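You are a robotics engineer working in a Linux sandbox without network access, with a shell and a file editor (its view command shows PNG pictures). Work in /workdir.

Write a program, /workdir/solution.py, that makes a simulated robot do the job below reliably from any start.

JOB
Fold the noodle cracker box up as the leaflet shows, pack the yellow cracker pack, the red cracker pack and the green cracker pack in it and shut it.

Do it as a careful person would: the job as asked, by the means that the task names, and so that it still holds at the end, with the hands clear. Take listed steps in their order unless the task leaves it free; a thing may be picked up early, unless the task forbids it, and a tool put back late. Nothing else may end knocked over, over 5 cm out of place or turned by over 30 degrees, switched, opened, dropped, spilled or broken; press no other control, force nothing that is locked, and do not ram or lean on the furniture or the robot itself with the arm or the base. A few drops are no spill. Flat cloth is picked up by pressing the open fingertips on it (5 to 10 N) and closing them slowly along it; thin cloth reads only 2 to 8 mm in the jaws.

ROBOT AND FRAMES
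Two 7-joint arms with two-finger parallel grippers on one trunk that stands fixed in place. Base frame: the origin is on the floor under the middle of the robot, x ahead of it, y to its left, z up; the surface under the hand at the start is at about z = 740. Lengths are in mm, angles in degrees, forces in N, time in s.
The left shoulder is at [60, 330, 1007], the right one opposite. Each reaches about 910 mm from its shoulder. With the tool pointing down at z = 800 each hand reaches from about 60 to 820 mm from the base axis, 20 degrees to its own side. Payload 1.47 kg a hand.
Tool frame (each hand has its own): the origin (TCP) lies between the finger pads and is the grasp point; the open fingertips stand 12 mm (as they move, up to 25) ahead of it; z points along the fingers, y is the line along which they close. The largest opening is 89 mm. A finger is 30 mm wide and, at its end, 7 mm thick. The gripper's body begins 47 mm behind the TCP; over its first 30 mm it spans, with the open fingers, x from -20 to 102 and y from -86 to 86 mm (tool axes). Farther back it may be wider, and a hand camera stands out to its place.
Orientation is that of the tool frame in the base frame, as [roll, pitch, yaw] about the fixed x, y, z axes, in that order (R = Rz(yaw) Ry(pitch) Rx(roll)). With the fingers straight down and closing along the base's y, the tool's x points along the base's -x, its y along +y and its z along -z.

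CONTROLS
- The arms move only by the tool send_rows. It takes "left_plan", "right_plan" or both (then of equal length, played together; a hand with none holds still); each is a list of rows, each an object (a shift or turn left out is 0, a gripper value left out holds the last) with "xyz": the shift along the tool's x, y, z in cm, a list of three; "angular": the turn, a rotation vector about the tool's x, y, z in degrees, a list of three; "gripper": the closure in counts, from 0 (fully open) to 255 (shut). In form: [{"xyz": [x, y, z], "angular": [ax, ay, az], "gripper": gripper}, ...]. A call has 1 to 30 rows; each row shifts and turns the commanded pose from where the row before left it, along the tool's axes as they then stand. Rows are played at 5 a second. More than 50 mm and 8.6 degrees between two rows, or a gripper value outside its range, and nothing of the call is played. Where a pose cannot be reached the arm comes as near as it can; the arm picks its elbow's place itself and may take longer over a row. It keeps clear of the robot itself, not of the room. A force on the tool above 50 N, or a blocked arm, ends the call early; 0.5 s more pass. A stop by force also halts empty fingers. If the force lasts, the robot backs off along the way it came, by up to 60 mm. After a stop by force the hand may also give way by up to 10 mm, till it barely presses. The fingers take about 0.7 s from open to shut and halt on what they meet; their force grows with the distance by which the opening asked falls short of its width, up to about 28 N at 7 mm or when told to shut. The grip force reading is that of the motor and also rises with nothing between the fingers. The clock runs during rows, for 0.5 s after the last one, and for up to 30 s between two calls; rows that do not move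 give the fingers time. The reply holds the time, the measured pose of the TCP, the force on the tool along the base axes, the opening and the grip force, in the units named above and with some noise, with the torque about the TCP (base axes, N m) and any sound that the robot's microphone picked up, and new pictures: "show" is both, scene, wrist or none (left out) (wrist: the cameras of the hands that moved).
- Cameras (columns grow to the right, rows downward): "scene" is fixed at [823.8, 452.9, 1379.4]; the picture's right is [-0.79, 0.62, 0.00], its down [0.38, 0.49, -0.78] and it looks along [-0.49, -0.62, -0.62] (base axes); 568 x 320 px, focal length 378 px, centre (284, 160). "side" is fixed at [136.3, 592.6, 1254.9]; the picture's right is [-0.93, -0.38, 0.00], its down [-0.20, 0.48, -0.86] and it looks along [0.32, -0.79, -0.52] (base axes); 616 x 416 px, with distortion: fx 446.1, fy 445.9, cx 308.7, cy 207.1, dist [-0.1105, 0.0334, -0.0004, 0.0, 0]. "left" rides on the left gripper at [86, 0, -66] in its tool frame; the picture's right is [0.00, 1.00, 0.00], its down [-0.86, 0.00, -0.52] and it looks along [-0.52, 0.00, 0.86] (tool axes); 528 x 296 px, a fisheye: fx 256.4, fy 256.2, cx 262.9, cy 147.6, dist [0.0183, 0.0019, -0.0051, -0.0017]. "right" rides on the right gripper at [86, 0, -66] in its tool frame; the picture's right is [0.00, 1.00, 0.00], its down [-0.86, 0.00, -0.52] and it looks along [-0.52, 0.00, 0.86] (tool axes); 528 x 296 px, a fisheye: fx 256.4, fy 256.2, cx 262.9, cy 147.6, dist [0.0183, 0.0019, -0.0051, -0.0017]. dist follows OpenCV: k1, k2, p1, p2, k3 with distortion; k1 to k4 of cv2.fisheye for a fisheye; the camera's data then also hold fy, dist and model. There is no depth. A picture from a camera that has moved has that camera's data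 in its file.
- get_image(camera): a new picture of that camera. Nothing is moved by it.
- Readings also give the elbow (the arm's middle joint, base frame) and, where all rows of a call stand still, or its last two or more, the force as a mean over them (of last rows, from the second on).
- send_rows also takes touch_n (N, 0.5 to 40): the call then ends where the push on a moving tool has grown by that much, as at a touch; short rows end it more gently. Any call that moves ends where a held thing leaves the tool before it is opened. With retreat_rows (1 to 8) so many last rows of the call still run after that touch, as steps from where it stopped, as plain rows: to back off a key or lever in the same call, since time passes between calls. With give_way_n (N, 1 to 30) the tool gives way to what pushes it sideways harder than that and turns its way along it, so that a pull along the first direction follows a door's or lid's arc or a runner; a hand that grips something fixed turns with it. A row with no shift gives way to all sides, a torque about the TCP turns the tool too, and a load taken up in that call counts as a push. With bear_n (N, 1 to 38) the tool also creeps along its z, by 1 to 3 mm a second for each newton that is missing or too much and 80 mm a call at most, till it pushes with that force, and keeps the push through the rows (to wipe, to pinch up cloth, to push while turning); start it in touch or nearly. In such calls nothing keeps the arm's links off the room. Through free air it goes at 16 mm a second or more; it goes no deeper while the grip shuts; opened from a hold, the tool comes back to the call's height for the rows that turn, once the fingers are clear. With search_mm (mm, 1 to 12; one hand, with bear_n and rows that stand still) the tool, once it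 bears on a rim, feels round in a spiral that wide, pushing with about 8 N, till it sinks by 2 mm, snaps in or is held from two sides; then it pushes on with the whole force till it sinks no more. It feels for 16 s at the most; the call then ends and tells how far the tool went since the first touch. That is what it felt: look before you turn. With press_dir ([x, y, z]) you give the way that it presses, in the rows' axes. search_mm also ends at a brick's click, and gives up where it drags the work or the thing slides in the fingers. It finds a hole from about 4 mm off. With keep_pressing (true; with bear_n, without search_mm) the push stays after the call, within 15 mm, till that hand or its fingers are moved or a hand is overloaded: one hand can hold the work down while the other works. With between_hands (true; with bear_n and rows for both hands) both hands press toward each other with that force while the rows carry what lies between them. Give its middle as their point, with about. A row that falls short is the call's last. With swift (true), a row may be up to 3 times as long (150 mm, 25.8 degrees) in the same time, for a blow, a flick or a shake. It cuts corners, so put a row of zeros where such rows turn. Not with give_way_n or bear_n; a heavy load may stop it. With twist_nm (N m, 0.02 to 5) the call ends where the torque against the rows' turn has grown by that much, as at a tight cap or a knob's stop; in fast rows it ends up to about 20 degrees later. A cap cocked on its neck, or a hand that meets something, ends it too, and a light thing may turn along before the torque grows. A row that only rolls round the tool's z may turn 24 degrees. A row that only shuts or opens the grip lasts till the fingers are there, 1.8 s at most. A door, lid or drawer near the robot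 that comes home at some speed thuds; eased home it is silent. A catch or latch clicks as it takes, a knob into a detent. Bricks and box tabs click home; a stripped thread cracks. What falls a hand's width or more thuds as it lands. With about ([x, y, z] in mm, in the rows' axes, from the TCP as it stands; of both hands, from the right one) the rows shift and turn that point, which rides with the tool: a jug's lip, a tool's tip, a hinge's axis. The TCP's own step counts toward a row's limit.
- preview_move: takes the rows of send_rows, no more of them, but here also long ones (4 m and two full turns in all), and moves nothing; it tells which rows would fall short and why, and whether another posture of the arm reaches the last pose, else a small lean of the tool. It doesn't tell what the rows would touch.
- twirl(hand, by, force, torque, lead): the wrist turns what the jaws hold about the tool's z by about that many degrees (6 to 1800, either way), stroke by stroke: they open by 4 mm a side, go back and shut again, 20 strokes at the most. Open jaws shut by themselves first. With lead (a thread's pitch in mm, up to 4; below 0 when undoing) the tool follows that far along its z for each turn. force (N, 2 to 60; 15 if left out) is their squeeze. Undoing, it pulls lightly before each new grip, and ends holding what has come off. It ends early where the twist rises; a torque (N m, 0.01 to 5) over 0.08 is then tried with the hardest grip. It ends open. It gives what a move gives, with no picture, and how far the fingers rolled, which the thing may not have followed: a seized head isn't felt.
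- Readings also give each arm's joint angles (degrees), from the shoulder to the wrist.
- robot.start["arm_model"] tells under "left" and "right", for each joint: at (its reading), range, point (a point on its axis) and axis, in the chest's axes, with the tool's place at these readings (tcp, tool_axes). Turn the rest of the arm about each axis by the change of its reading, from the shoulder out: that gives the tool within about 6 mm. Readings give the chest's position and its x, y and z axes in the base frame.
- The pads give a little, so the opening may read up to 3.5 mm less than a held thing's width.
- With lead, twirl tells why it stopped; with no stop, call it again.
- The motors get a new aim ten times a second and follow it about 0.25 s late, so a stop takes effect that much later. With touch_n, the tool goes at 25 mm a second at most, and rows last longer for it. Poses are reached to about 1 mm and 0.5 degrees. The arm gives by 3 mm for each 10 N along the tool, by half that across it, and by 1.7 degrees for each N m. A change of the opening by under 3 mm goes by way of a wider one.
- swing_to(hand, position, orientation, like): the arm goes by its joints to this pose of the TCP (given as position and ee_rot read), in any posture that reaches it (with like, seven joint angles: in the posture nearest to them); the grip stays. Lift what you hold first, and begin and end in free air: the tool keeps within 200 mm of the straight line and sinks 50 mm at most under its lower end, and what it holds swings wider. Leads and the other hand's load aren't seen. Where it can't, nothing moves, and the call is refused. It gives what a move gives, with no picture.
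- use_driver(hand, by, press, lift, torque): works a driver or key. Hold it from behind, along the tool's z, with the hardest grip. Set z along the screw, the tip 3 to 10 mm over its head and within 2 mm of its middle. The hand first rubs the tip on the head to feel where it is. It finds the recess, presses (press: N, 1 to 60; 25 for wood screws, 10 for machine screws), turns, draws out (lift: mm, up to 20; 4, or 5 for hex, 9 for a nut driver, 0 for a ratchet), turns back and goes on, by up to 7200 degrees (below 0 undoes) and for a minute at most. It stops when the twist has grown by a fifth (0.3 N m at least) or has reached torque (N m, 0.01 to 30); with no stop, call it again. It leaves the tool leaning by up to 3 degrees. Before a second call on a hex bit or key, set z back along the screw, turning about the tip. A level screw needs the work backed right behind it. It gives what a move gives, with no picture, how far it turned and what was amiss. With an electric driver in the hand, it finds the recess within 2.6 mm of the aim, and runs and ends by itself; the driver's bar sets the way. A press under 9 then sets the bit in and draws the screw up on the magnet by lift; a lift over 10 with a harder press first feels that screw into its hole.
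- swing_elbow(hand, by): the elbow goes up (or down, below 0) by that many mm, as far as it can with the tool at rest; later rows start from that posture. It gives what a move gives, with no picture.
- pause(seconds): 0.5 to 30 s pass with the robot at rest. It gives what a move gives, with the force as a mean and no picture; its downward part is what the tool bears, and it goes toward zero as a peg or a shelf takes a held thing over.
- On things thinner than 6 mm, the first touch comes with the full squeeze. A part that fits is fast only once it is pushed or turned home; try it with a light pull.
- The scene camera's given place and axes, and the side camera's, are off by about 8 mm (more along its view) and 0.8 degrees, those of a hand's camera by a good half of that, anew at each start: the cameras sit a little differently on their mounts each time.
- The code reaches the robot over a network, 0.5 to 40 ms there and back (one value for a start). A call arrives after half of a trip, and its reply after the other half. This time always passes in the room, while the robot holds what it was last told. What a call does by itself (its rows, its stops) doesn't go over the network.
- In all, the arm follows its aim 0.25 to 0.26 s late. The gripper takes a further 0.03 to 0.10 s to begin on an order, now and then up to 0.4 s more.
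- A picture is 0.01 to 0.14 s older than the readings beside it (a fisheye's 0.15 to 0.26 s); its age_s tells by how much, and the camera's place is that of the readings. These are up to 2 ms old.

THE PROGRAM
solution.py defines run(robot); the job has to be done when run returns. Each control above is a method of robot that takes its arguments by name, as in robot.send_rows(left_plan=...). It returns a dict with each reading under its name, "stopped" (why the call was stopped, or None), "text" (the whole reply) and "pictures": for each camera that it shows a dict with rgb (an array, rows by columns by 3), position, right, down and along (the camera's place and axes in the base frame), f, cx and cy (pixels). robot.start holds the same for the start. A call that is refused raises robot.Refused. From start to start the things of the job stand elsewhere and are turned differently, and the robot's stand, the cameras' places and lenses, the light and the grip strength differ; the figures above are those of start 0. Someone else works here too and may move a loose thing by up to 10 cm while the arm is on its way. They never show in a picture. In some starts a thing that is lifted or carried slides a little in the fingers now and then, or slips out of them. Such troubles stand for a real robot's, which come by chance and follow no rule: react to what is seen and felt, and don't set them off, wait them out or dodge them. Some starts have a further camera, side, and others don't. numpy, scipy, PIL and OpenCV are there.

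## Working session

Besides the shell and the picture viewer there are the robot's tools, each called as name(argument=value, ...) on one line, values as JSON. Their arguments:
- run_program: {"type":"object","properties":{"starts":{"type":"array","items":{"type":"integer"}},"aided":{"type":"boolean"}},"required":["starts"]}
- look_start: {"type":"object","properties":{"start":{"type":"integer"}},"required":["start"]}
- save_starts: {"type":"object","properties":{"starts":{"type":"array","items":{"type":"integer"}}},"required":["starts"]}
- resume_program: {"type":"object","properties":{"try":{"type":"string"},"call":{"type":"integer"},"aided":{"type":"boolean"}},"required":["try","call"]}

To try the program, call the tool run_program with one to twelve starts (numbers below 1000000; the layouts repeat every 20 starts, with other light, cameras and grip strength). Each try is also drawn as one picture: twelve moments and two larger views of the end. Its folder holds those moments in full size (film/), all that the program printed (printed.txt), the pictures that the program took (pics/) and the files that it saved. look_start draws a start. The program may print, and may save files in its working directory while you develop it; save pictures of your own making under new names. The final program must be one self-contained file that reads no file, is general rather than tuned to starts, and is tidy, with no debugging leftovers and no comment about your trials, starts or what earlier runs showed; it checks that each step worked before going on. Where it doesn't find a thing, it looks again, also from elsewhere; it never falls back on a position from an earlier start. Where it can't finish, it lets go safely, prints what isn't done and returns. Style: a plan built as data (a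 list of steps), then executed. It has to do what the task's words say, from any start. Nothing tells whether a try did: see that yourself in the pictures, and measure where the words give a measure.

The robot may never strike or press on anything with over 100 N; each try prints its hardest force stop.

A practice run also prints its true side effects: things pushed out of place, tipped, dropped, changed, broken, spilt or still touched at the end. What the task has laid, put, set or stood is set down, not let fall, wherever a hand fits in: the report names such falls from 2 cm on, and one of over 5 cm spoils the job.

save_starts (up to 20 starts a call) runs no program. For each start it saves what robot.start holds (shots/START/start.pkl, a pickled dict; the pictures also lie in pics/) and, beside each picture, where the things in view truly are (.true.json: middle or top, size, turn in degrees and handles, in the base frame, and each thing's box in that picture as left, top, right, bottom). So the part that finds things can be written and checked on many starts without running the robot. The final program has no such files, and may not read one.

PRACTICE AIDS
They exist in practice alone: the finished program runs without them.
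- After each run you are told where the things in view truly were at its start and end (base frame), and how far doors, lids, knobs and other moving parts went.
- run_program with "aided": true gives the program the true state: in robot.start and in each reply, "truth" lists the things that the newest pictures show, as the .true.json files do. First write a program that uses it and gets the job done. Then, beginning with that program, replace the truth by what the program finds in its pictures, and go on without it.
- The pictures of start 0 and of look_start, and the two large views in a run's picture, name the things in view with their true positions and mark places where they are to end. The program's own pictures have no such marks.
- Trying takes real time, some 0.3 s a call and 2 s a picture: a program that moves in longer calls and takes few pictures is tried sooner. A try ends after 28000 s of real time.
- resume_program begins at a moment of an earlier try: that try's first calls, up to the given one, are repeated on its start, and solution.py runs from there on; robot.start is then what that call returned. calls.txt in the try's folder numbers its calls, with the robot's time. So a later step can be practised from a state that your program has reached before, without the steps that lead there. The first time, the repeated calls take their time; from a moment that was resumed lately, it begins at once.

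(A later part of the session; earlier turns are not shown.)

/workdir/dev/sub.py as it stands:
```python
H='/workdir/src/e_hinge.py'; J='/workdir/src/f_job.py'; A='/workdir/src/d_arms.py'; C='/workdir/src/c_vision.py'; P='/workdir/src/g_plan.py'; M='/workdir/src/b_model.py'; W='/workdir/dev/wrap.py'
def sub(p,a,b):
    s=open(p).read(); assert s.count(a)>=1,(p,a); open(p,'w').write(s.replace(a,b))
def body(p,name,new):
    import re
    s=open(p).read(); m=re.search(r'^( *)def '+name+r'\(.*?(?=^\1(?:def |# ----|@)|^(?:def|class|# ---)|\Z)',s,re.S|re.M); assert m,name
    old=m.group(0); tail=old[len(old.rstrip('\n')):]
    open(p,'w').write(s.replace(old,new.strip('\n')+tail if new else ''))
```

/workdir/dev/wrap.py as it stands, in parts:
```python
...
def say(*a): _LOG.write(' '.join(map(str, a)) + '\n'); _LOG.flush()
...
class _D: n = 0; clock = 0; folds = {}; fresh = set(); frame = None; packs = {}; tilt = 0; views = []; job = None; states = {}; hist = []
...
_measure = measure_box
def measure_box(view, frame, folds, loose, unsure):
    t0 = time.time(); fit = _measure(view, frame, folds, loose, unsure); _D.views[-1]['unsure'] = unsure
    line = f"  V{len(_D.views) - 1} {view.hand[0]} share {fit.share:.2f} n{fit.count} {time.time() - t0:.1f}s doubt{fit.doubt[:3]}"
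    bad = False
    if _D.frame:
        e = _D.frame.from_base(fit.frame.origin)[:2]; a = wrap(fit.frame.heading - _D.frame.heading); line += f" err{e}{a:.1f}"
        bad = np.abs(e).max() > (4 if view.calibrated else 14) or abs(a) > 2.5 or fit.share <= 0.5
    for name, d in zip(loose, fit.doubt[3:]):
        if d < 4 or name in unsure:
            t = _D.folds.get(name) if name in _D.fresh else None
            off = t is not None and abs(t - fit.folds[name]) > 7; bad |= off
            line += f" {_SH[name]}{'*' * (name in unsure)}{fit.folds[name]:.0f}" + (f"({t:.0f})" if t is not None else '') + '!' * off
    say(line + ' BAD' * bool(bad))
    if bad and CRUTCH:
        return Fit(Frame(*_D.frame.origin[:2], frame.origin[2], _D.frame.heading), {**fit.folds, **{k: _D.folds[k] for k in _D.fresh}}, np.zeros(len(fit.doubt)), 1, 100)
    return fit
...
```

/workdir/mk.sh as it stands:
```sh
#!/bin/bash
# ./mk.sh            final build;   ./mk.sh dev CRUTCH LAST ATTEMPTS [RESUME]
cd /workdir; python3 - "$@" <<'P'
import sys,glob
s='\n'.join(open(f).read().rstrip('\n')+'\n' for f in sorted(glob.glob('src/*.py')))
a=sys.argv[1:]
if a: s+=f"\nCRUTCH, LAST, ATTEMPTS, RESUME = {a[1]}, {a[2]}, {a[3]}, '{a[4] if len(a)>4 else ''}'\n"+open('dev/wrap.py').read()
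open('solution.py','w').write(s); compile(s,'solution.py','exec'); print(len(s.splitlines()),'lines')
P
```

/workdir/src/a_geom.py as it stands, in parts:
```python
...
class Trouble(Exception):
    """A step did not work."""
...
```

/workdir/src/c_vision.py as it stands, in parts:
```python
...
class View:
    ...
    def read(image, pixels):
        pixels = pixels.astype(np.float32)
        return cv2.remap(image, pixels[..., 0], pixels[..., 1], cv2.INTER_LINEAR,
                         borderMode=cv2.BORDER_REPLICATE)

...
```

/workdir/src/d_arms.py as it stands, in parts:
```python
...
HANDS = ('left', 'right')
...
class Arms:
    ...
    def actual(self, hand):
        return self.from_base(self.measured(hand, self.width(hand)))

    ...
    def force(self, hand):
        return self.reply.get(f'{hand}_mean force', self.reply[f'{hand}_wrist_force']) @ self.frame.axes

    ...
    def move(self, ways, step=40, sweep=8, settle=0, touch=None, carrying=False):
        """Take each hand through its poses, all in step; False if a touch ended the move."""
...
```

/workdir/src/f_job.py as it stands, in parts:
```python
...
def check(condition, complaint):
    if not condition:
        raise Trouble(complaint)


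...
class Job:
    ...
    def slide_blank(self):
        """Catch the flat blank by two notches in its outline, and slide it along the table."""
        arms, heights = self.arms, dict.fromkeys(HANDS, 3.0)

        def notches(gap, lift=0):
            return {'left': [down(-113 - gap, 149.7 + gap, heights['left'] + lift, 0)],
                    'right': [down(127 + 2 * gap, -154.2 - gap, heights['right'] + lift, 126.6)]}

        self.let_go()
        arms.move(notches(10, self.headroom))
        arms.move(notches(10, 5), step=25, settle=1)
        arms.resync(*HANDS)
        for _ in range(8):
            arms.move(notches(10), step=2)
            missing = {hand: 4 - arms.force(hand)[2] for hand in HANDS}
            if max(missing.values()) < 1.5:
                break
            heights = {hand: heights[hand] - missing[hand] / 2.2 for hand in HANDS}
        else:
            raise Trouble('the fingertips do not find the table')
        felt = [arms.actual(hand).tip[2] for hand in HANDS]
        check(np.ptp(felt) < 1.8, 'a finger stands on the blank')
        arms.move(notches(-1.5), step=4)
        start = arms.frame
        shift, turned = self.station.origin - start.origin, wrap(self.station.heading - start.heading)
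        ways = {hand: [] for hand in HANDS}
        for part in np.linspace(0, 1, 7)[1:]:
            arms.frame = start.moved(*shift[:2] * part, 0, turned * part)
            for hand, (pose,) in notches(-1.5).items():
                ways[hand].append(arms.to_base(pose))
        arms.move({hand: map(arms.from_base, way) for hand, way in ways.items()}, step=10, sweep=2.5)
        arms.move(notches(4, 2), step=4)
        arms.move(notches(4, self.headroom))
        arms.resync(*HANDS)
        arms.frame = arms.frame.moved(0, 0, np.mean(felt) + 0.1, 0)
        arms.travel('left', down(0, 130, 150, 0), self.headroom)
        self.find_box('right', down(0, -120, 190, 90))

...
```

```bash
cd /workdir; python3 - <<'P'
exec(open('/workdir/dev/sub.py').read())
sub(J,"""            missing = {hand: 4 - arms.force(hand)[2] for hand in HANDS}
            if max(missing.values()) < 1.5:
                break
            heights = {hand: heights[hand] - missing[hand] / 2.2 for hand in HANDS}
        else:
            raise Trouble('the fingertips do not find the table')
        felt = [arms.actual(hand).tip[2] for hand in HANDS]
        check(np.ptp(felt) < 1.8, 'a finger stands on the blank')
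""","""            missing, table = 4 - arms.force('right')[2], arms.actual('right').tip[2]
            above = arms.actual('left').tip[2] - table
            if missing < 1.5 and abs(above) < 0.6:
                break
            heights['right'] -= missing / 2.2
            heights['left'] -= above + missing / 2.2 * (missing > 3)
            check(max(arms.force(hand)[2] for hand in HANDS) < 9, 'a finger stands on the blank')
        check(missing < 1.5, 'the fingertips do not find the table')
""")
sub(J,"""        arms.move(notches(4, 2), step=4)
        arms.move(notches(4, self.headroom))""","""        arms.move(notches(1, 4), step=4)
        arms.move(notches(1, self.headroom))""")
sub(J,"np.mean(felt) + 0.1","table + 0.2")
sub(J,'''        """Catch the flat blank by two notches in its outline, and slide it along the table."""''','''        """Catch the flat blank by two notches in its outline, and slide it along the table.

        The near notch may hang over the table's edge, so only the right hand feels for the table.
        """''')
sub(W,"'!' * off","'!' * bool(off)")
sub(W,"""    t0 = time.time(); fit = _measure(view, frame, folds, loose, unsure); _D.views[-1]['unsure'] = unsure
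""","""    t0 = time.time(); fit = _measure(view, frame, folds, loose, unsure); _D.views[-1]['unsure'] = unsure
    try: return _judge(view, frame, fit, loose, unsure, t0)
    except Exception: say('!! wrapper', traceback.format_exc()); return fit
def _judge(view, frame, fit, loose, unsure, t0):
""")
P
./mk.sh dev 1 99 2
```

```text
1595 lines
```

run_program(starts=[1,18,8,13,2,16], aided=true)

```text
start 1: the program ran to its end; ended at 333 s after 229 calls; force stops 0; side effects: none; picture: runs/048_start1/film.png
truly, at the start (base frame, mm): noodle cracker box middle [388.0, -211.0, 741.0], turned -177.0 degrees; yellow cracker pack middle [407.0, 53.0, 750.0], turned 23.0 degrees; noodle cracker box inside top [388.0, -213.0, 743.0], turned -177.0 degrees; red cracker pack middle [385.0, 191.0, 750.0], turned -15.0 degrees; green cracker pack middle [566.0, 61.0, 750.0], turned -132.0 degrees; bamboo slat middle [405.0, 292.0, 756.0], turned 0.0 degrees; dowel cap middle [550.0, 330.0, 749.0], turned 90.0 degrees; bamboo slat middle [405.0, 346.0, 756.0], turned 0.0 degrees; dowel cap middle [605.0, 330.0, 749.0], turned 90.0 degrees; dowel cap middle [550.0, 385.0, 749.0], turned 90.0 degrees; bamboo slat middle [405.0, 400.0, 756.0], turned 0.0 degrees; dowel cap middle [605.0, 385.0, 749.0], turned 90.0 degrees; bamboo slat middle [405.0, 454.0, 756.0], turned 0.0 degrees; noodle cracker box front wall middle [382.0, -101.0, 741.0], turned to -0.0 degrees (shut 90.0, open 0.0); noodle cracker box left side middle [513.0, -205.0, 741.0], turned to 0.0 degrees (shut 90.0, open 0.0); noodle cracker box wall top middle [380.0, -73.0, 741.0], turned to -0.0 degrees (shut 90.0, open 0.0)
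truly, at the end (base frame, mm): noodle cracker box middle [388.0, -218.0, 741.0], turned -175.0 degrees; yellow cracker pack middle [407.0, 53.0, 750.0], turned 23.0 degrees; noodle cracker box inside top [388.0, -220.0, 743.0], turned -175.0 degrees; red cracker pack middle [385.0, 191.0, 750.0], turned -15.0 degrees; green cracker pack middle [566.0, 61.0, 750.0], turned -132.0 degrees; noodle cracker box inner wall middle [375.0, -77.0, 772.0], turned to 5.0 degrees (shut 90.0, open 0.0); noodle cracker box wall top middle [376.0, -83.0, 746.0], turned to 72.4 degrees (shut 90.0, open 0.0); noodle cracker box front wall middle [378.0, -108.0, 742.0], turned to 0.9 degrees (shut 90.0, open 0.0); noodle cracker box left front ear middle [453.0, -128.0, 766.0], turned to 87.9 degrees (shut 90.0, open 0.0); noodle cracker box right front ear middle [306.0, -142.0, 768.0], turned to 88.9 degrees (shut 90.0, open 0.0); noodle cracker box back wall middle [398.0, -329.0, 742.0], turned to 0.1 degrees (shut 90.0, open 0.0); noodle cracker box left side middle [489.0, -209.0, 766.0], turned to 89.1 degrees (shut 90.0, open 0.0); noodle cracker box left back ear middle [516.0, -311.0, 765.0], turned to -40.9 degrees (shut 90.0, open 0.0); noodle cracker box right side middle [285.0, -228.0, 766.0], turned to 85.0 degrees (shut 90.0, open 0.0); noodle cracker box right back ear middle [275.0, -332.0, 764.0], turned to -43.7 degrees (shut 90.0, open 0.0); noodle cracker box lid middle [407.0, -434.0, 742.0], turned to -0.1 degrees (shut 90.0, open 0.0)
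truly, parts that move: noodle cracker box front wall turns from 90 (shut) to 0 (open) degrees: -0 at the start, -0.1 to 4.3 on the way, 0.9 at the end; noodle cracker box left side turns from 90 (shut) to 0 (open) degrees: 0 at the start, 0 to 160.1 on the way, 89.1 at the end; noodle cracker box wall top turns from 90 (shut) to 0 (open) degrees: -0 at the start, -0 to 132 on the way, 72.4 at the end; noodle cracker box left front ear turns from 90 (shut) to 0 (open) degrees: -0 at the start, -76.1 to 164.4 on the way, 87.9 at the end; noodle cracker box inner wall turns from 90 (shut) to 0 (open) degrees: -0 at the start, -0 to 17.5 on the way, 5 at the end; noodle cracker box back wall turns from 90 (shut) to 0 (open) degrees: -0 at the start, -0.3 to 0.3 on the way, 0.1 at the end; noodle cracker box left back ear turns from 90 (shut) to 0 (open) degrees: 0 at the start, -76.1 to 0.1 on the way, -40.9 at the end; noodle cracker box right side turns from 90 (shut) to 0 (open) degrees: 0 at the start, 0 to 161.8 on the way, 85 at the end

start 18: the program ran to its end; ended at 280 s after 169 calls; force stops 0; side effects: none; picture: runs/048_start18/film.png
truly, at the start (base frame, mm): noodle cracker box middle [442.0, -292.0, 741.0], turned 148.0 degrees; yellow cracker pack middle [344.0, 33.0, 750.0], turned 25.0 degrees; noodle cracker box inside top [441.0, -293.0, 743.0], turned 148.0 degrees; red cracker pack middle [386.0, 220.0, 750.0], turned 4.0 degrees; green cracker pack middle [566.0, -1.0, 750.0], turned -86.0 degrees; noodle cracker box left back ear middle [490.0, -451.0, 741.0], turned to 0.0 degrees (shut 90.0, open 0.0); noodle cracker box back wall middle [383.0, -386.0, 741.0], turned to -0.0 degrees (shut 90.0, open 0.0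); noodle cracker box left side middle [549.0, -358.0, 741.0], turned to 0.0 degrees (shut 90.0, open 0.0); noodle cracker box left lid wing middle [425.0, -539.0, 741.0], turned to 0.0 degrees (shut 90.0, open 0.0); noodle cracker box lid middle [328.0, -476.0, 741.0], turned to -0.0 degrees (shut 90.0, open 0.0); noodle cracker box left front ear middle [608.0, -262.0, 741.0], turned to -0.0 degrees (shut 90.0, open 0.0); noodle cracker box front wall middle [500.0, -197.0, 741.0], turned to -0.0 degrees (shut 90.0, open 0.0); noodle cracker box right back ear middle [277.0, -319.0, 741.0], turned to 0.0 degrees (shut 90.0, open 0.0); noodle cracker box right side middle [335.0, -226.0, 741.0], turned to 0.0 degrees (shut 90.0, open 0.0); noodle cracker box wall top middle [514.0, -174.0, 741.0], turned to -0.0 degrees (shut 90.0, open 0.0); noodle cracker box right lid wing middle [228.0, -417.0, 741.0], turned to 0.0 degrees (shut 90.0, open 0.0)
truly, at the end (base frame, mm): noodle cracker box middle [381.0, -258.0, 741.0], turned -162.0 degrees; yellow cracker pack middle [344.0, 33.0, 750.0], turned 25.0 degrees; noodle cracker box inside top [381.0, -260.0, 743.0], turned -162.0 degrees; red cracker pack middle [386.0, 220.0, 750.0], turned 4.0 degrees; green cracker pack middle [566.0, -1.0, 750.0], turned -86.0 degrees; noodle cracker box left front ear middle [443.0, -119.0, 766.0], turned to -5.7 degrees (shut 90.0, open 0.0); noodle cracker box back wall middle [415.0, -363.0, 742.0], turned to 0.2 degrees (shut 90.0, open 0.0); noodle cracker box left side middle [475.0, -227.0, 766.0], turned to 94.8 degrees (shut 90.0, open 0.0); noodle cracker box left back ear middle [524.0, -320.0, 767.0], turned to -41.4 degrees (shut 90.0, open 0.0); noodle cracker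 box right side middle [286.0, -289.0, 766.0], turned to 94.4 degrees (shut 90.0, open 0.0); noodle cracker box right back ear middle [300.0, -392.0, 767.0], turned to -43.9 degrees (shut 90.0, open 0.0); noodle cracker box lid middle [448.0, -464.0, 742.0], turned to -0.2 degrees (shut 90.0, open 0.0); noodle cracker box front wall middle [346.0, -153.0, 742.0], turned to 0.9 degrees (shut 90.0, open 0.0); noodle cracker box wall top middle [338.0, -127.0, 742.0], turned to 0.7 degrees (shut 90.0, open 0.0); noodle cracker box inner wall middle [329.0, -101.0, 743.0], turned to 0.7 degrees (shut 90.0, open 0.0); noodle cracker box left lid wing middle [559.0, -431.0, 742.0], turned to 0.1 degrees (shut 90.0, open 0.0)
truly, parts that move: noodle cracker box left back ear turns from 90 (shut) to 0 (open) degrees: 0 at the start, -74.8 to 0.5 on the way, -41.4 at the end; noodle cracker box back wall turns from 90 (shut) to 0 (open) degrees: -0 at the start, -0 to 0.3 on the way, 0.2 at the end; noodle cracker box left side turns from 90 (shut) to 0 (open) degrees: 0 at the start, -0.1 to 159.7 on the way, 94.8 at the end; noodle cracker box left lid wing turns from 90 (shut) to 0 (open) degrees: 0 at the start, 0 to 0.1 on the way, 0.1 at the end; noodle cracker box lid turns from 90 (shut) to 0 (open) degrees: -0 at the start, -0.3 to -0 on the way, -0.2 at the end; noodle cracker box left front ear turns from 90 (shut) to 0 (open) degrees: -0 at the start, -74.8 to 0.5 on the way, -5.7 at the end; noodle cracker box front wall turns from 90 (shut) to 0 (open) degrees: -0 at the start, -0 to 1 on the way, 0.9 at the end; noodle cracker box right back ear turns from 90 (shut) to 0 (open) degrees: 0 at the start, -78.9 to 0.2 on the way, -43.9 at the end

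start 8: the program ran to its end; ended at 298 s after 207 calls; force stops 0; side effects: none; picture: runs/048_start8/film.png
truly, at the start (base frame, mm): noodle cracker box middle [500.0, -138.0, 741.0], turned -176.0 degrees; yellow cracker pack middle [308.0, 95.0, 750.0], turned -164.0 degrees; noodle cracker box inside top [500.0, -140.0, 743.0], turned -176.0 degrees; red cracker pack middle [255.0, 237.0, 750.0], turned -78.0 degrees; green cracker pack middle [452.0, 246.0, 750.0], turned -174.0 degrees; dowel cap middle [500.0, 380.0, 749.0], turned 90.0 degrees; noodle cracker box right side middle [374.0, -148.0, 741.0], turned to 0.0 degrees (shut 90.0, open 0.0); dowel cap middle [555.0, 380.0, 749.0], turned 90.0 degrees; dowel cap middle [500.0, 435.0, 749.0], turned 90.0 degrees; dowel cap middle [555.0, 435.0, 749.0], turned 90.0 degrees; noodle cracker box front wall middle [491.0, -28.0, 741.0], turned to -0.0 degrees (shut 90.0, open 0.0); noodle cracker box right front ear middle [366.0, -36.0, 741.0], turned to -0.0 degrees (shut 90.0, open 0.0); bamboo slat middle [355.0, 342.0, 756.0], turned 0.0 degrees; noodle cracker box back wall middle [508.0, -249.0, 741.0], turned to -0.0 degrees (shut 90.0, open 0.0); noodle cracker box right back ear middle [383.0, -258.0, 741.0], turned to 0.0 degrees (shut 90.0, open 0.0); bamboo slat middle [355.0, 396.0, 756.0], turned 0.0 degrees
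truly, at the end (base frame, mm): noodle cracker box middle [400.0, -167.0, 741.0], turned -174.0 degrees; yellow cracker pack middle [308.0, 95.0, 750.0], turned -164.0 degrees; noodle cracker box inside top [401.0, -168.0, 743.0], turned -174.0 degrees; red cracker pack middle [255.0, 237.0, 750.0], turned -78.0 degrees; green cracker pack middle [452.0, 246.0, 750.0], turned -174.0 degrees; noodle cracker box inner wall middle [386.0, -27.0, 772.0], turned to 8.4 degrees (shut 90.0, open 0.0); noodle cracker box wall top middle [387.0, -32.0, 746.0], turned to 70.9 degrees (shut 90.0, open 0.0); noodle cracker box front wall middle [389.0, -57.0, 742.0], turned to 0.9 degrees (shut 90.0, open 0.0); noodle cracker box right front ear middle [317.0, -91.0, 769.0], turned to 89.0 degrees (shut 90.0, open 0.0); noodle cracker box left front ear middle [464.0, -75.0, 766.0], turned to 86.4 degrees (shut 90.0, open 0.0); noodle cracker box back wall middle [411.0, -277.0, 742.0], turned to 0.1 degrees (shut 90.0, open 0.0); noodle cracker box left side middle [502.0, -157.0, 766.0], turned to 89.2 degrees (shut 90.0, open 0.0); noodle cracker box left back ear middle [530.0, -258.0, 765.0], turned to -41.4 degrees (shut 90.0, open 0.0); noodle cracker box right side middle [296.0, -177.0, 765.0], turned to 82.6 degrees (shut 90.0, open 0.0); noodle cracker box right back ear middle [289.0, -282.0, 763.0], turned to -41.6 degrees (shut 90.0, open 0.0); noodle cracker box lid middle [422.0, -382.0, 742.0], turned to -0.1 degrees (shut 90.0, open 0.0)
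truly, parts that move: noodle cracker box right side turns from 90 (shut) to 0 (open) degrees: 0 at the start, 0 to 160.6 on the way, 82.6 at the end; noodle cracker box front wall turns from 90 (shut) to 0 (open) degrees: -0 at the start, -0.1 to 5.3 on the way, 0.9 at the end; noodle cracker box right front ear turns from 90 (shut) to 0 (open) degrees: -0 at the start, -77.7 to 169.6 on the way, 89 at the end; noodle cracker box back wall turns from 90 (shut) to 0 (open) degrees: -0 at the start, -0 to 0.3 on the way, 0.1 at the end; noodle cracker box right back ear turns from 90 (shut) to 0 (open) degrees: 0 at the start, -77.7 to 0 on the way, -41.6 at the end; noodle cracker box wall top turns from 90 (shut) to 0 (open) degrees: -0 at the start, -0 to 129 on the way, 70.9 at the end; noodle cracker box inner wall turns from 90 (shut) to 0 (open) degrees: -0 at the start, -0 to 21 on the way, 8.4 at the end; noodle cracker box left side turns from 90 (shut) to 0 (open) degrees: 0 at the start, 0 to 160.2 on the way, 89.2 at the end

start 13: the program ran to its end; ended at 269 s after 176 calls; force stops 0; side effects: none; picture: runs/048_start13/film.png
truly, at the start (base frame, mm): noodle cracker box middle [404.0, -216.0, 741.0], turned -158.0 degrees; yellow cracker pack middle [351.0, 81.0, 750.0], turned 90.0 degrees; noodle cracker box inside top [404.0, -217.0, 743.0], turned -158.0 degrees; red cracker pack middle [474.0, 85.0, 750.0], turned -102.0 degrees; green cracker pack middle [282.0, 88.0, 750.0], turned -91.0 degrees; noodle cracker box back wall middle [446.0, -318.0, 741.0], turned to -0.0 degrees (shut 90.0, open 0.0); noodle cracker box front wall middle [362.0, -113.0, 741.0], turned to -0.0 degrees (shut 90.0, open 0.0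); noodle cracker box left side middle [520.0, -168.0, 741.0], turned to 0.0 degrees (shut 90.0, open 0.0); noodle cracker box right side middle [288.0, -264.0, 741.0], turned to 0.0 degrees (shut 90.0, open 0.0); noodle cracker box wall top middle [351.0, -88.0, 741.0], turned to -0.0 degrees (shut 90.0, open 0.0); noodle cracker box left back ear middle [562.0, -270.0, 741.0], turned to 0.0 degrees (shut 90.0, open 0.0); noodle cracker box left front ear middle [477.0, -64.0, 741.0], turned to -0.0 degrees (shut 90.0, open 0.0); noodle cracker box inner wall middle [341.0, -63.0, 741.0], turned to -0.0 degrees (shut 90.0, open 0.0); noodle cracker box right back ear middle [330.0, -366.0, 741.0], turned to 0.0 degrees (shut 90.0, open 0.0); noodle cracker box right front ear middle [245.0, -160.0, 741.0], turned to -0.0 degrees (shut 90.0, open 0.0); bamboo slat middle [405.0, 192.0, 756.0], turned 0.0 degrees
truly, at the end (base frame, mm): noodle cracker box middle [426.0, -254.0, 741.0], turned -177.0 degrees; yellow cracker pack middle [351.0, 81.0, 750.0], turned 90.0 degrees; noodle cracker box inside top [426.0, -255.0, 743.0], turned -177.0 degrees; red cracker pack middle [474.0, 85.0, 750.0], turned -102.0 degrees; green cracker pack middle [282.0, 88.0, 750.0], turned -91.0 degrees; noodle cracker box right front ear middle [323.0, -146.0, 765.0], turned to 5.2 degrees (shut 90.0, open 0.0); noodle cracker box right side middle [326.0, -258.0, 766.0], turned to 94.9 degrees (shut 90.0, open 0.0); noodle cracker box back wall middle [431.0, -364.0, 742.0], turned to 0.0 degrees (shut 90.0, open 0.0); noodle cracker box left side middle [529.0, -249.0, 766.0], turned to 84.6 degrees (shut 90.0, open 0.0); noodle cracker box right back ear middle [313.0, -362.0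, 767.0], turned to -43.7 degrees (shut 90.0, open 0.0); noodle cracker box left front ear middle [496.0, -166.0, 768.0], turned to 88.5 degrees (shut 90.0, open 0.0); noodle cracker box left back ear middle [552.0, -351.0, 764.0], turned to -41.7 degrees (shut 90.0, open 0.0); noodle cracker box front wall middle [420.0, -143.0, 742.0], turned to 0.2 degrees (shut 90.0, open 0.0); noodle cracker box wall top middle [419.0, -116.0, 742.0], turned to 0.0 degrees (shut 90.0, open 0.0); noodle cracker box inner wall middle [418.0, -89.0, 742.0], turned to 1.0 degrees (shut 90.0, open 0.0); noodle cracker box lid middle [436.0, -470.0, 742.0], turned to -0.0 degrees (shut 90.0, open 0.0)
truly, parts that move: noodle cracker box back wall turns from 90 (shut) to 0 (open) degrees: -0 at the start, -0 to 0.4 on the way, 0 at the end; noodle cracker box front wall turns from 90 (shut) to 0 (open) degrees: -0 at the start, -0.3 to 1 on the way, 0.2 at the end; noodle cracker box left side turns from 90 (shut) to 0 (open) degrees: 0 at the start, 0 to 160.3 on the way, 84.6 at the end; noodle cracker box right side turns from 90 (shut) to 0 (open) degrees: 0 at the start, 0 to 161.8 on the way, 94.9 at the end; noodle cracker box wall top turns from 90 (shut) to 0 (open) degrees: -0 at the start, -0 to 1.3 on the way, 0 at the end; noodle cracker box left back ear turns from 90 (shut) to 0 (open) degrees: 0 at the start, -76.7 to 0.1 on the way, -41.7 at the end; noodle cracker box left front ear turns from 90 (shut) to 0 (open) degrees: -0 at the start, -76.7 to 169 on the way, 88.5 at the end; noodle cracker box inner wall turns from 90 (shut) to 0 (open) degrees: -0 at the start, -0 to 1.1 on the way, 1 at the end

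start 2: the program ran to its end; ended at 422 s after 296 calls; force stops 1, the hardest at 52 N; side effects: none; picture: runs/048_start2/film.png
truly, at the start (base frame, mm): noodle cracker box middle [431.0, -72.0, 741.0], turned -174.0 degrees; yellow cracker pack middle [332.0, 180.0, 750.0], turned -6.0 degrees; noodle cracker box inside top [431.0, -73.0, 743.0], turned -174.0 degrees; red cracker pack middle [356.0, 298.0, 750.0], turned -158.0 degrees; green cracker pack middle [537.0, 257.0, 750.0], turned 62.0 degrees; noodle cracker box back wall middle [443.0, -182.0, 741.0], turned to -0.0 degrees (shut 90.0, open 0.0); noodle cracker box left side middle [556.0, -58.0, 741.0], turned to 0.0 degrees (shut 90.0, open 0.0); noodle cracker box left back ear middle [567.0, -168.0, 741.0], turned to 0.0 degrees (shut 90.0, open 0.0); noodle cracker box right side middle [306.0, -85.0, 741.0], turned to 0.0 degrees (shut 90.0, open 0.0); noodle cracker box right back ear middle [318.0, -195.0, 741.0], turned to 0.0 degrees (shut 90.0, open 0.0); noodle cracker box front wall middle [419.0, 38.0, 741.0], turned to -0.0 degrees (shut 90.0, open 0.0); bamboo slat middle [405.0, 392.0, 756.0], turned 0.0 degrees; noodle cracker box lid middle [454.0, -287.0, 741.0], turned to 0.0 degrees (shut 90.0, open 0.0); bamboo slat middle [405.0, 446.0, 756.0], turned 0.0 degrees; noodle cracker box wall top middle [416.0, 66.0, 741.0], turned to -0.0 degrees (shut 90.0, open 0.0); box leaflet middle [712.0, -77.0, 873.0], turned -93.0 degrees
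truly, at the end (base frame, mm): noodle cracker box middle [388.0, -132.0, 741.0], turned -175.0 degrees; yellow cracker pack middle [332.0, 180.0, 750.0], turned -6.0 degrees; noodle cracker box inside top [388.0, -133.0, 743.0], turned -175.0 degrees; red cracker pack middle [356.0, 298.0, 750.0], turned -158.0 degrees; green cracker pack middle [537.0, 257.0, 750.0], turned 62.0 degrees; noodle cracker box inner wall middle [375.0, 9.0, 772.0], turned to 5.4 degrees (shut 90.0, open 0.0); noodle cracker box wall top middle [376.0, 3.0, 746.0], turned to 72.4 degrees (shut 90.0, open 0.0); noodle cracker box front wall middle [378.0, -21.0, 742.0], turned to 0.8 degrees (shut 90.0, open 0.0); noodle cracker box left front ear middle [453.0, -42.0, 767.0], turned to 89.2 degrees (shut 90.0, open 0.0); noodle cracker box right front ear middle [307.0, -55.0, 767.0], turned to 89.4 degrees (shut 90.0, open 0.0); noodle cracker box back wall middle [397.0, -242.0, 742.0], turned to 0.2 degrees (shut 90.0, open 0.0); noodle cracker box left side middle [490.0, -123.0, 766.0], turned to 87.0 degrees (shut 90.0, open 0.0); noodle cracker box left back ear middle [517.0, -224.0, 764.0], turned to -41.4 degrees (shut 90.0, open 0.0); noodle cracker box right side middle [285.0, -141.0, 766.0], turned to 87.2 degrees (shut 90.0, open 0.0); noodle cracker box right back ear middle [276.0, -245.0, 765.0], turned to -43.7 degrees (shut 90.0, open 0.0); noodle cracker box lid middle [407.0, -347.0, 742.0], turned to -0.2 degrees (shut 90.0, open 0.0)
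truly, parts that move: noodle cracker box back wall turns from 90 (shut) to 0 (open) degrees: -0 at the start, -0.2 to 0.4 on the way, 0.2 at the end; noodle cracker box left side turns from 90 (shut) to 0 (open) degrees: 0 at the start, -0.4 to 160.3 on the way, 87 at the end; noodle cracker box left back ear turns from 90 (shut) to 0 (open) degrees: 0 at the start, -76.5 to 1.1 on the way, -41.4 at the end; noodle cracker box right side turns from 90 (shut) to 0 (open) degrees: 0 at the start, 0 to 161.5 on the way, 87.2 at the end; noodle cracker box right back ear turns from 90 (shut) to 0 (open) degrees: 0 at the start, -78.9 to 0.1 on the way, -43.7 at the end; noodle cracker box front wall turns from 90 (shut) to 0 (open) degrees: -0 at the start, -1.3 to 4.3 on the way, 0.8 at the end; noodle cracker box lid turns from 90 (shut) to 0 (open) degrees: 0 at the start, -0.3 to 0.1 on the way, -0.2 at the end; noodle cracker box wall top turns from 90 (shut) to 0 (open) degrees: -0 at the start, -0 to 131.8 on the way, 72.4 at the end

start 16: the program ran to its end; ended at 359 s after 245 calls; force stops 0; side effects: none; picture: runs/048_start16/film.png
truly, at the start (base frame, mm): noodle cracker box middle [454.0, -158.0, 741.0], turned -159.0 degrees; yellow cracker pack middle [389.0, 67.0, 750.0], turned -162.0 degrees; noodle cracker box inside top [455.0, -160.0, 743.0], turned -159.0 degrees; red cracker pack middle [371.0, 185.0, 750.0], turned 14.0 degrees; green cracker pack middle [663.0, 72.0, 750.0], turned -121.0 degrees; box leaflet middle [764.0, -267.0, 873.0], turned -81.0 degrees; noodle cracker box lid middle [531.0, -361.0, 741.0], turned to 0.0 degrees (shut 90.0, open 0.0); noodle cracker box left lid wing middle [640.0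, -323.0, 741.0], turned to 0.0 degrees (shut 90.0, open 0.0); noodle cracker box back wall middle [493.0, -262.0, 741.0], turned to -0.0 degrees (shut 90.0, open 0.0); noodle cracker box left back ear middle [611.0, -218.0, 741.0], turned to 0.0 degrees (shut 90.0, open 0.0); noodle cracker box lid flap middle [566.0, -456.0, 741.0], turned to 0.0 degrees (shut 90.0, open 0.0); noodle cracker box right lid wing middle [423.0, -405.0, 741.0], turned to 0.0 degrees (shut 90.0, open 0.0); noodle cracker box right back ear middle [376.0, -306.0, 741.0], turned to 0.0 degrees (shut 90.0, open 0.0); noodle cracker box left side middle [572.0, -114.0, 741.0], turned to 0.0 degrees (shut 90.0, open 0.0); bamboo slat middle [405.0, 292.0, 756.0], turned 0.0 degrees; bamboo slat middle [405.0, 346.0, 756.0], turned 0.0 degrees
truly, at the end (base frame, mm): noodle cracker box middle [389.0, -206.0, 741.0], turned -175.0 degrees; yellow cracker pack middle [389.0, 67.0, 750.0], turned -162.0 degrees; noodle cracker box inside top [389.0, -208.0, 743.0], turned -175.0 degrees; red cracker pack middle [371.0, 185.0, 750.0], turned 14.0 degrees; green cracker pack middle [663.0, 72.0, 750.0], turned -121.0 degrees; noodle cracker box inner wall middle [376.0, -65.0, 772.0], turned to 7.5 degrees (shut 90.0, open 0.0); noodle cracker box wall top middle [377.0, -71.0, 746.0], turned to 69.7 degrees (shut 90.0, open 0.0); noodle cracker box front wall middle [379.0, -95.0, 742.0], turned to 0.8 degrees (shut 90.0, open 0.0); noodle cracker box left front ear middle [456.0, -116.0, 768.0], turned to 88.7 degrees (shut 90.0, open 0.0); noodle cracker box right front ear middle [308.0, -128.0, 767.0], turned to 86.8 degrees (shut 90.0, open 0.0); noodle cracker box back wall middle [398.0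, -316.0, 742.0], turned to 0.1 degrees (shut 90.0, open 0.0); noodle cracker box left side middle [492.0, -197.0, 766.0], turned to 85.0 degrees (shut 90.0, open 0.0); noodle cracker box left back ear middle [518.0, -299.0, 764.0], turned to -40.7 degrees (shut 90.0, open 0.0); noodle cracker box right side middle [286.0, -215.0, 766.0], turned to 86.2 degrees (shut 90.0, open 0.0); noodle cracker box right back ear middle [276.0, -319.0, 764.0], turned to -43.8 degrees (shut 90.0, open 0.0); noodle cracker box lid middle [407.0, -421.0, 742.0], turned to -0.1 degrees (shut 90.0, open 0.0)
truly, parts that move: noodle cracker box lid turns from 90 (shut) to 0 (open) degrees: 0 at the start, -0.3 to 0 on the way, -0.1 at the end; noodle cracker box left lid wing turns from 90 (shut) to 0 (open) degrees: 0 at the start, 0 to 0.2 on the way, 0.2 at the end; noodle cracker box back wall turns from 90 (shut) to 0 (open) degrees: -0 at the start, -0 to 0.3 on the way, 0.1 at the end; noodle cracker box left back ear turns from 90 (shut) to 0 (open) degrees: 0 at the start, -75.9 to 0.2 on the way, -40.7 at the end; noodle cracker box lid flap turns from 90 (shut) to 0 (open) degrees: 0 at the start, 0 to 0 on the way, 0 at the end; noodle cracker box right lid wing turns from 90 (shut) to 0 (open) degrees: 0 at the start, 0 to 0 on the way, 0 at the end; noodle cracker box right back ear turns from 90 (shut) to 0 (open) degrees: 0 at the start, -78.9 to 0.1 on the way, -43.8 at the end; noodle cracker box left side turns from 90 (shut) to 0 (open) degrees: 0 at the start, 0 to 160.1 on the way, 85 at the end
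```

```bash
cd /workdir; for s in 1 18 13 2; do echo == $s; grep -E '^!!|BAD|STOP|REACH|Error|File' runs/048_start$s/log.txt | cut -c1-220 | grep -v 'Not done'; done; sed -n '/^## 3/,/^## 4/p' runs/048_start1/log.txt | cut -c1-130
```

```text
== 1
  V12 r share 0.82 n123 0.8s doubt[0.3 1.2 0.2] err[1.7 1.7]0.6 NBE*0(-44)! NFE*20(-44)! NS*94(95) BAD
 89  130 pry:770          L[110.6  36.    2.1] F[ 1.1  0.7 -0.3] w70 box[-3.   1.4]1 NS=95 FS=1 NFE=-44 NBE=-44 STOP row 2 (left hand): the held thing left the tool; the comman
  V15 l share 0.82 n176 0.7s doubt[0.3 1.2 0.1] err[-0.3 -2.8]1.0 FBE*-41(-41) FFE*-5(-41)! FS*92(93) NFE-44(-44) NS91(95) BAD
  V17 l share 0.76 n214 0.4s doubt[0.2 0.7 0.1] err[ 0.3 -0.3]0.6 FBE-40(-41) FFE*-2(88)! FS88(89) NFE-43 NS93(95) BAD
!! Could not turn in the near front ear: the near front ear stands at 12 degrees only.
180  273 pry:770          L[ -0.5 149.5   4.2] F[ 0.3 -0.  -0.7] w74 box[-1.  -1.4]-1 NS=85 FS=89 NFE=89 FFE=88 FW=1 WT=1 IW=1 NBE=-44 FBE=-41 STOP row 2 (left hand): the held thing left the tool; the comman
  V26 l share 0.77 n130 0.4s doubt[0.7 0.2 0.2] err[-0.7 -5.5]0.8 FFE80(88)! IW*88(5)! NFE85(89) NS77(85)! BAD
!! Could not crease the inner wall: the inner wall stands at 5 degrees only.
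  V28 l share 0.94 n79 0.4s doubt[0.7 0.9 0.2] err[-1.4 -1. ]1.0 FFE86(88) IW*76(5)! NFE89(89) NS84(85) BAD
!! Could not crease the inner wall: the panel slipped off the finger.
== 18
 55   89 catch_edge:754   R[-112.1   30.1    1.9] F[-0.6 -0.1  0.7] w70 box[ 1.9 -1.9]1  STOP row 2 (right hand): the held thing left the tool; the comma
 57   91 catch_edge:754   R[-109.7   30.4    2.2] F[-3.7 -0.1  1.3] w71 box[ 4.9 -2.1]1  STOP row 2 (right hand): the held thing left the tool; the comma
  V13 r share 0.90 n127 0.7s doubt[0.2 1.2 0.2] err[ 0.7 -0.1]-0.2 NBE*0(-44)! NFE*20(-44)! NS*94(95) BAD
104  158 pry:770          L[110.6  37.3   3.4] F[ 3.  -1.2 -0.5] w70 box[-2.6  1.2]1 NS=95 FS=2 NFE=-44 NBE=-44 STOP row 2 (left hand): the held thing left the tool; the comman
  V15 l share 0.86 n133 0.3s doubt[0.4 1.  0.1] err[-0.2  0.5]-0.6 FS*-8(14)! NFE-43(-44) NS95(95) BAD
  V16 l share 0.90 n162 0.9s doubt[0.2 0.9 0.1] err[-1.5  0.4]0.4 FBE*-41(-42) FFE*108(-42)! FS*94(95) NFE-43(-44) NS93(94) BAD
!! Could not turn in the far front ear: the far front ear stands at -8 degrees only.
  V19 l share 0.91 n261 0.1s doubt[0.3 0.4 0.1] err[-0.1 -0.4]-0.5 FBE-41 FFE1(-7)! FS94(95) NFE-43 NS93 BAD
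!! Could not turn in the far front ear: the box has been moved.
== 13
  V13 r share 0.66 n126 0.8s doubt[0.3 1.3 0.2] err[-1.4 -2.3]-0.7 NBE*0(-44)! NFE*-44(-44) NS*95(95) BAD
  V16 l share 0.83 n188 0.9s doubt[0.3 1.  0.1] err[-0.1 -0.5]0.2 FBE*-42(-42) FFE*116(-42)! FS*93(94) NFE-44(-44) NS92(95) BAD
!! Could not turn in the near front ear: the near front ear stands at -11 degrees only.
  V23 l share 0.70 n99 0.9s doubt[0.3 1.  0.2] err[ 6.2 -3.2]-2.4 NBE-47(-44) NFE*24(5)! NS97(95) BAD
!! Could not turn in the near front ear: the box has been moved.
== 2
 57   83 pry:770          R[-110.9   31.8    3.6] F[-0.3  0.  -0.3] w70 box[3.1 0.3]0  STOP row 2 (right hand): the held thing left the tool; the comma
 69   95 pry:770          R[-114.6   31.2    3.2] F[-3.  -0.4 -0.1] w70 box[-0.3 -0.3]-0 NS=2 STOP row 2 (right hand): the held thing left the tool; the comma
 85  114 fold_over:804    R[-51.9  33.1  22.9] F[-4.1  0.5  8.9] w48 box[-0.5  0.6]0 NS=141 NFE=-16 NBE=-16 STOP row 9 (right hand): the force on the tool passed its limit 
!! Could not fold up the near side: stopped in row 9 (right hand): the force on the tool passed its limit at 52 N (the readings are from after the stop); the commanded pose is now the measured one.
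  V15 r share 0.86 n133 0.1s doubt[0.6 0.5 0.2] err[ 1.4 -0.1]0.1 NS43(76)! BAD
  V16 r share 0.62 n69 0.3s doubt[0.9 1.3 0.4] err[2.1 0.1]0.6 NS*83(76)! BAD
  V17 r share 0.91 n118 0.7s doubt[0.2 1.3 0.2] err[ 1.  -0.6]0.2 NBE*0(-44)! NFE*20(-44)! NS*95(95) BAD
143  206 pry:770          L[110.9  35.    4. ] F[-0.3  0.5  0.1] w74 box[-2.1  1.6]1 NS=95 FS=1 NFE=-44 NBE=-44 STOP row 2 (left hand): the held thing left the tool; the comman
  V21 l share 0.93 n177 0.9s doubt[0.2 0.9 0.1] err[-0.6  0.8]0.2 FBE*-41(-42) FFE*116(-42)! FS*93(93) NFE-43(-44) NS95(95) BAD
  V25 l share 0.74 n88 0.4s doubt[0.4 0.6 0.1] err[-1.2  2.4]0.4 NBE-43(-44) NFE*88(4)! NS96(95) BAD
!! Could not turn in the near front ear: the near front ear stands at 4 degrees only.
  V32 l share 0.71 n136 0.8s doubt[0.8 0.3 0.2] err[ 0.1 -3.9]0.6 FFE85(89) FS95(87)! IW*88(6)! NFE85(89) NS86(87) BAD
!! Could not crease the inner wall: the inner wall stands at 6 degrees only.
  V34 l share 0.84 n124 0.3s doubt[0.8 0.3 0.2] err[-0.3 -2.9]0.3 FFE84(89) IW*88(6)! NFE86(89) NS86(87) BAD
!! Could not crease the inner wall: the panel slipped off the finger.
## 3 fold up the near side call 27 t 43 frame [ 386.9 -210.3  740. ] 3.4 box[ 1.1 -0.7]-0 
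 28   44 clear_hands:941  L[ -0.7 130.3 149.6] F[-0.2  0.1 -1.6] w0 R[ -20.4 -249.6  149.9] F[ 0.6  0.3 -1.3] w0 box[ 1.1 -0.7]-0 
 29   46 hold_down:950    R[-125.5   33.7  126.1] F[ 0.5 -0.  -0.3] w70 box[ 1.1 -0.7]-0 
 30   50 hold_down:953    L[54.8 67.9 65.7] F[0.3 0.2 0.1] w0 box[ 1.1 -0.7]-0 
 31   52 hold_down:954    L[55.1 67.8 11.1] F[-0.  -0.4 -0.2] w0 box[ 1.1 -0.7]-0 
 32   53 hold_down:955    L[55.2 67.9 11.4] F[-0.   0.1  0.1] w0 box[ 1.1 -0.7]-0 
 33   54 hold_down:955    L[55.2 67.9 11.4] F[-0.  -0.5  0.3] w0 box[ 1.1 -0.7]-0 
 34   56 keep_pressi:683  L[56.  66.6  4.6] F[-3.1  3.8 24.3] w0 box[ 1.  -1.7]-0 
 35   57 find_box:886     R[-127.1   33.1  125.3] F[-0.1  0.2 -1. ] w70 box[ 1.  -1.7]-0 
  V10 r share 0.95 n94 0.3s doubt[0.4 1.  0.2] err[1.1 1.7]0.3 NS*1(0)
 37   60 catch_edge:749   R[-123.4   32.5    5.9] F[ 0.3 -0.2  0.1] w70 box[-1.2 -1.7]-0 
 38   60 catch_edge:749   R[-121.5   33.4    4.7] F[ 0.2  0.8 -0.5] w70 box[-1.2 -1.7]-0 
 39   62 catch_edge:750   R[-119.3   33.7    1.6] F[ 0.3  0.3 -0.6] w70 box[-1.2 -1.7]-0 
 40   62 catch_edge:750   R[-119.9   32.3    2.5] F[-0.3  0.5  0. ] w70 box[-1.2 -1.7]-0 
 41   64 catch_edge:754   R[-113.9   31.3    2.6] F[-4.4  0.5  1.9] w71 box[-0.2 -2.8]-0 
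 42   64 catch_edge:754   R[-112.5   30.4    2.6] F[-7.9 -1.2 -0.7] w72 box[ 0.8 -2.9]-0 
 43   65 catch_edge:754   R[-110.9   29.7    2.1] F[-9.8 -3.2  0.4] w72 box[ 1.8 -2.9]1 
 44   66 catch_edge:754   R[-108.7   29.7    2.8] F[-10.8  -2.9  -0.4] w72 box[ 3.8 -3. ]1 
 45   67 catch_edge:754   R[-108.6   29.7    2.9] F[-11.7  -2.3   0. ] w72 box[ 4.8 -3.1]1 
 46   68 pry:770          R[-108.2   29.5    7.7] F[-11.3  -1.3  -0.5] w72 box[ 4.8 -3.1]1 NS=6
 47   69 pry:770          R[-106.    29.5   15.8] F[-10.2  -2.8  -2.3] w72 box[ 4.8 -3.1]1 NS=16
 48   70 pry:770          R[-101.7   29.4   24.2] F[-12.2  -3.1   1.3] w72 box[ 5.8 -3.1]1 NS=28
 49   71 pry:770          R[-96.   29.4  32.7] F[-11.7  -4.    2.9] w72 box[ 5.8 -3.1]1 NS=40
 50   72 pry:775          R[-125.3   32.2   37.9] F[-0.2 -0.2  0.2] w70 box[ 5.8 -3.1]1 NS=14
 51   73 find_box:886     R[-125.9   33.5  100. ] F[-0.3 -0.1  0.2] w70 box[ 5.8 -3.1]1 NS=14
 52   74 find_box:886     R[-125.7   32.5  125.3] F[-0.2 -0.3 -0.3] w70 box[ 5.8 -3.1]1 NS=14
  V11 r share 0.94 n89 0.4s doubt[0.5 1.  0.2] err[1.  2.3]0.1 NS*15(14)
 54   76 catch_edge:749   R[-122.5   32.8    6.2] F[0.1 0.7 0.2] w70 box[-1.  -2.3]-0 NS=14
 55   76 catch_edge:749   R[-121.7   32.2    6.6] F[ 0.9  0.1 -0.2] w70 box[-1.  -2.3]-0 NS=14
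 56   78 catch_edge:750   R[-119.5   32.9    3.5] F[-0.5 -0.7  0.5] w70 box[-1.  -2.3]-0 NS=14
 57   78 catch_edge:750   R[-120.2   32.9    3.5] F[-0.5  0.1  0.3] w70 box[-1.  -2.3]-0 NS=14
 58   79 catch_edge:754   R[-113.1   32.8    3.3] F[-3.2  1.2 -0.5] w71 box[-1.  -2.3]-0 NS=14
 59   80 catch_edge:754   R[-112.7   32.7    3.2] F[-5.3  1.3  1.1] w71 box[-1.  -2.3]-0 NS=14
 60   83 stand_up:790     R[-71.2  32.2  39.2] F[-4.  -0.8  0. ] w72 box[-1.  -2.3]-0 NS=85
 61   86 fold_over:804    R[-51.   31.9  15.2] F[-9.4 -5.9 15.5] w32 box[-0.  -3.4]-0 NS=160 NFE=-74 NBE=-74
 62   87 fold_over:811    R[-50.3  32.   14.1] F[-11.2  -8.   25.3] w32 box[-0.  -3.4]-0 NS=161 NFE=-79 NBE=-79
 63   88 fold_over:811    R[-49.9  32.   13.8] F[-12.1  -7.3  29.4] w33 box[-0.  -3.4]-0 NS=162 NFE=-79 NBE=-79
 64   92 fold_over:812    L[53.9 65.8  4.7] F[ 2.5  1.6 24.4] w0 R[-49.7  32.2  13.8] F[-13.2  -8.3  32.5] w33 box[ 0.  -2.4]-0 NS
 65   95 fold_over:814    R[-106.2   33.2   77.1] F[ 1.1 -0.2 -1.3] w60 box[ 0.  -2.4]-0 NS=95 NFE=-44 NBE=-44
 66   96 find_box:886     R[-107.5   32.9  100. ] F[0.8 0.1 0.1] w60 box[ 0.  -2.4]-0 NS=95 NFE=-44 NBE=-44
 67   97 find_box:886     R[-125.6   32.9  125.4] F[0.6 0.1 0.2] w70 box[ 0.  -2.4]-0 NS=95 NFE=-44 NBE=-44
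  V12 r share 0.82 n123 0.8s doubt[0.3 1.2 0.2] err[1.7 1.7]0.6 NBE*0(-44)! NFE*20(-44)! NS*94(95) BAD
## 4 fold up the far side call 68 t 97 frame [ 396. -213.  740.] 4.0 box[0. 0.]0 NS=95 NFE=-44 NBE=-44
```

```bash
cd /workdir; sed -n '/^## 7/,/^!!/p' runs/048_start1/log.txt | sed -E 's/ NS.[0-9]+ FS.[0-9]+ NFE.[0-9]+ FFE.[0-9]+//; s/ NBE.*FBE.-[0-9]+//' | cut -c1-130
```

```text
## 7 crease the inner wall call 170 t 261 frame [ 384.8 -214.4  740. ] 5.6 box[ 1.  -1.8]-1 WT=1 IW?1
171  263 find_box:886     L[  0.5 168.1 125.3] F[-1.3 -0.8  0.6] w70 box[ 1.  -1.8]-1 WT=1 IW=1
  V24 l share 0.86 n124 0.4s doubt[0.6 0.4 0.2] err[1.9 0.3]0.9 FFE88(88) FS87(89) IW*1(1) NFE89(89) NS83(85)
173  265 catch_edge:749   L[ -1.6 159.    4.7] F[-0.6  0.5 -0.2] w70 box[-1.9 -0.3]-1 WT=1 IW=1
174  266 catch_edge:749   L[  0.6 159.9   5. ] F[-0.5 -0.2 -0.6] w70 box[-1.9 -0.3]-1 WT=1 IW=1
175  268 catch_edge:750   L[ -0.1 158.9   2.4] F[ 0.7 -0.5  1.5] w70 box[-1.9 -0.3]-1 WT=1 IW=1
176  268 catch_edge:750   L[ -0.2 158.8   2.3] F[0.  0.2 3.7] w71 box[-1.9 -0.3]-1 WT=1 IW=1
177  270 catch_edge:754   L[  0.2 151.1   2.1] F[-0.   2.9  1.8] w71 box[-1.9 -0.3]-1 WT=1 IW=1
178  270 catch_edge:754   L[ -0.1 150.6   1.7] F[-0.9  7.   2.2] w72 box[-1.9 -0.3]-1 WT=1 IW=1
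179  272 catch_edge:754   L[  0.1 149.6   1.7] F[-0.9 11.9  4.1] w71 box[-1.  -1.4]-1 WT=1 IW=1
180  273 pry:770          L[ -0.5 149.5   4.2] F[ 0.3 -0.  -0.7] w74 box[-1.  -1.4]-1 FW=1 WT=1 IW=1 STOP row 2 (left hand): the h
181  274 pry:770          L[ -0.2 149.1   5.2] F[-0.8 11.5 -0.5] w72 box[-1.  -1.4]-1 FW=2 WT=1 IW=1
182  275 pry:770          L[  0.1 147.1  15.1] F[-1.  11.7  0.9] w72 box[-1.1 -2.4]-1 FW=4 WT=5 IW=4
183  276 pry:770          L[  0.7 142.9  23.2] F[-1.3 15.1  3.2] w73 box[-0.2 -3.5]-1 FW=3 WT=11 IW=11
184  278 pry:770          L[  0.8 136.1  31.8] F[-2.7 13.3  6.3] w73 box[-0.2 -3.5]-1 WT=23 IW=18
185  279 pry:775          L[ -0.1 162.7  36.7] F[0.3 0.1 0.1] w70 box[-0.2 -3.5]-1 WT=6 IW=3
186  279 find_box:886     L[ -1.1 163.3  98.6] F[0.2 0.6 0.4] w70 box[-0.2 -3.5]-1 WT=6 IW=3
187  280 find_box:886     L[  0.8 166.9 126.1] F[ 0.2  0.2 -0.7] w70 box[-0.2 -3.5]-1 WT=6 IW=3
  V25 l share 0.87 n128 0.4s doubt[0.6 0.4 0.2] err[-1.1 -1. ]0.7 FFE87(88) FS85(89) IW*8(3) NFE89(89) NS84(85)
189  283 catch_edge:749   L[  0.6 161.3   6.3] F[0.2 0.7 0.2] w70 box[1.1 1. ]-1 WT=6 IW=3
190  284 catch_edge:749   L[ -0.4 162.1   6.9] F[-0.2 -0.2 -0.3] w70 box[1.1 1. ]-1 WT=6 IW=3
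191  285 catch_edge:750   L[  0.2 160.    4.1] F[-0.1  1.3 -0.5] w70 box[1.1 1. ]-1 WT=6 IW=3
192  286 catch_edge:750   L[  0.7 160.3   3.3] F[ 0.8  0.4 -0.4] w70 box[1.1 1. ]-1 WT=6 IW=3
193  287 catch_edge:754   L[ -0.  152.6   3.7] F[-0.3  3.7 -0.3] w70 box[1.1 1. ]-1 WT=6 IW=3
194  288 catch_edge:754   L[ -0.1 152.2   3.8] F[-0.6  5.3  1.4] w71 box[1.1 1. ]-1 WT=6 IW=3
195  291 stand_up:790     L[  0.3 111.4  38.7] F[-0.1  3.1  2.9] w71 box[1.1 1. ]-1 FW=4 WT=61 IW=15
196  294 fold_over:804    L[ 0.  76.2 24.8] F[-0.9  3.1  2.2] w71 box[1.1 1. ]-1 WT=129 IW=13
197  294 fold_over:811    L[ 0.4 75.4 23.8] F[0.2 2.  3.2] w71 box[1.1 1. ]-1 WT=132 IW=13
198  296 fold_over:812    L[ 0.4 75.5 23.9] F[0.  1.7 3. ] w71 R[ 15.8 -56.9   5. ] F[-1.8 -4.6 23.5] w0 box[1.1 1. ]-1 WT=132 IW=
199  299 fold_over:814    L[ -0.5 146.2  77.2] F[-0.2 -0.1  0.6] w61 box[1.1 1. ]-1 FW=1 WT=72 IW=5
200  300 find_box:886     L[ -0.3 146.7  99.6] F[0.3 0.6 0. ] w61 box[1.1 1. ]-1 FW=1 WT=72 IW=5
201  300 find_box:886     L[ -0.6 167.4 126.5] F[-1.1  1.1  1. ] w70 box[1.1 1. ]-1 FW=1 WT=72 IW=5
  V26 l share 0.77 n130 0.4s doubt[0.7 0.2 0.2] err[-0.7 -5.5]0.8 FFE80(88)! IW*88(5)! NFE85(89) NS77(85)! BAD
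!! Could not crease the inner wall: the inner wall stands at 5 degrees only.
```

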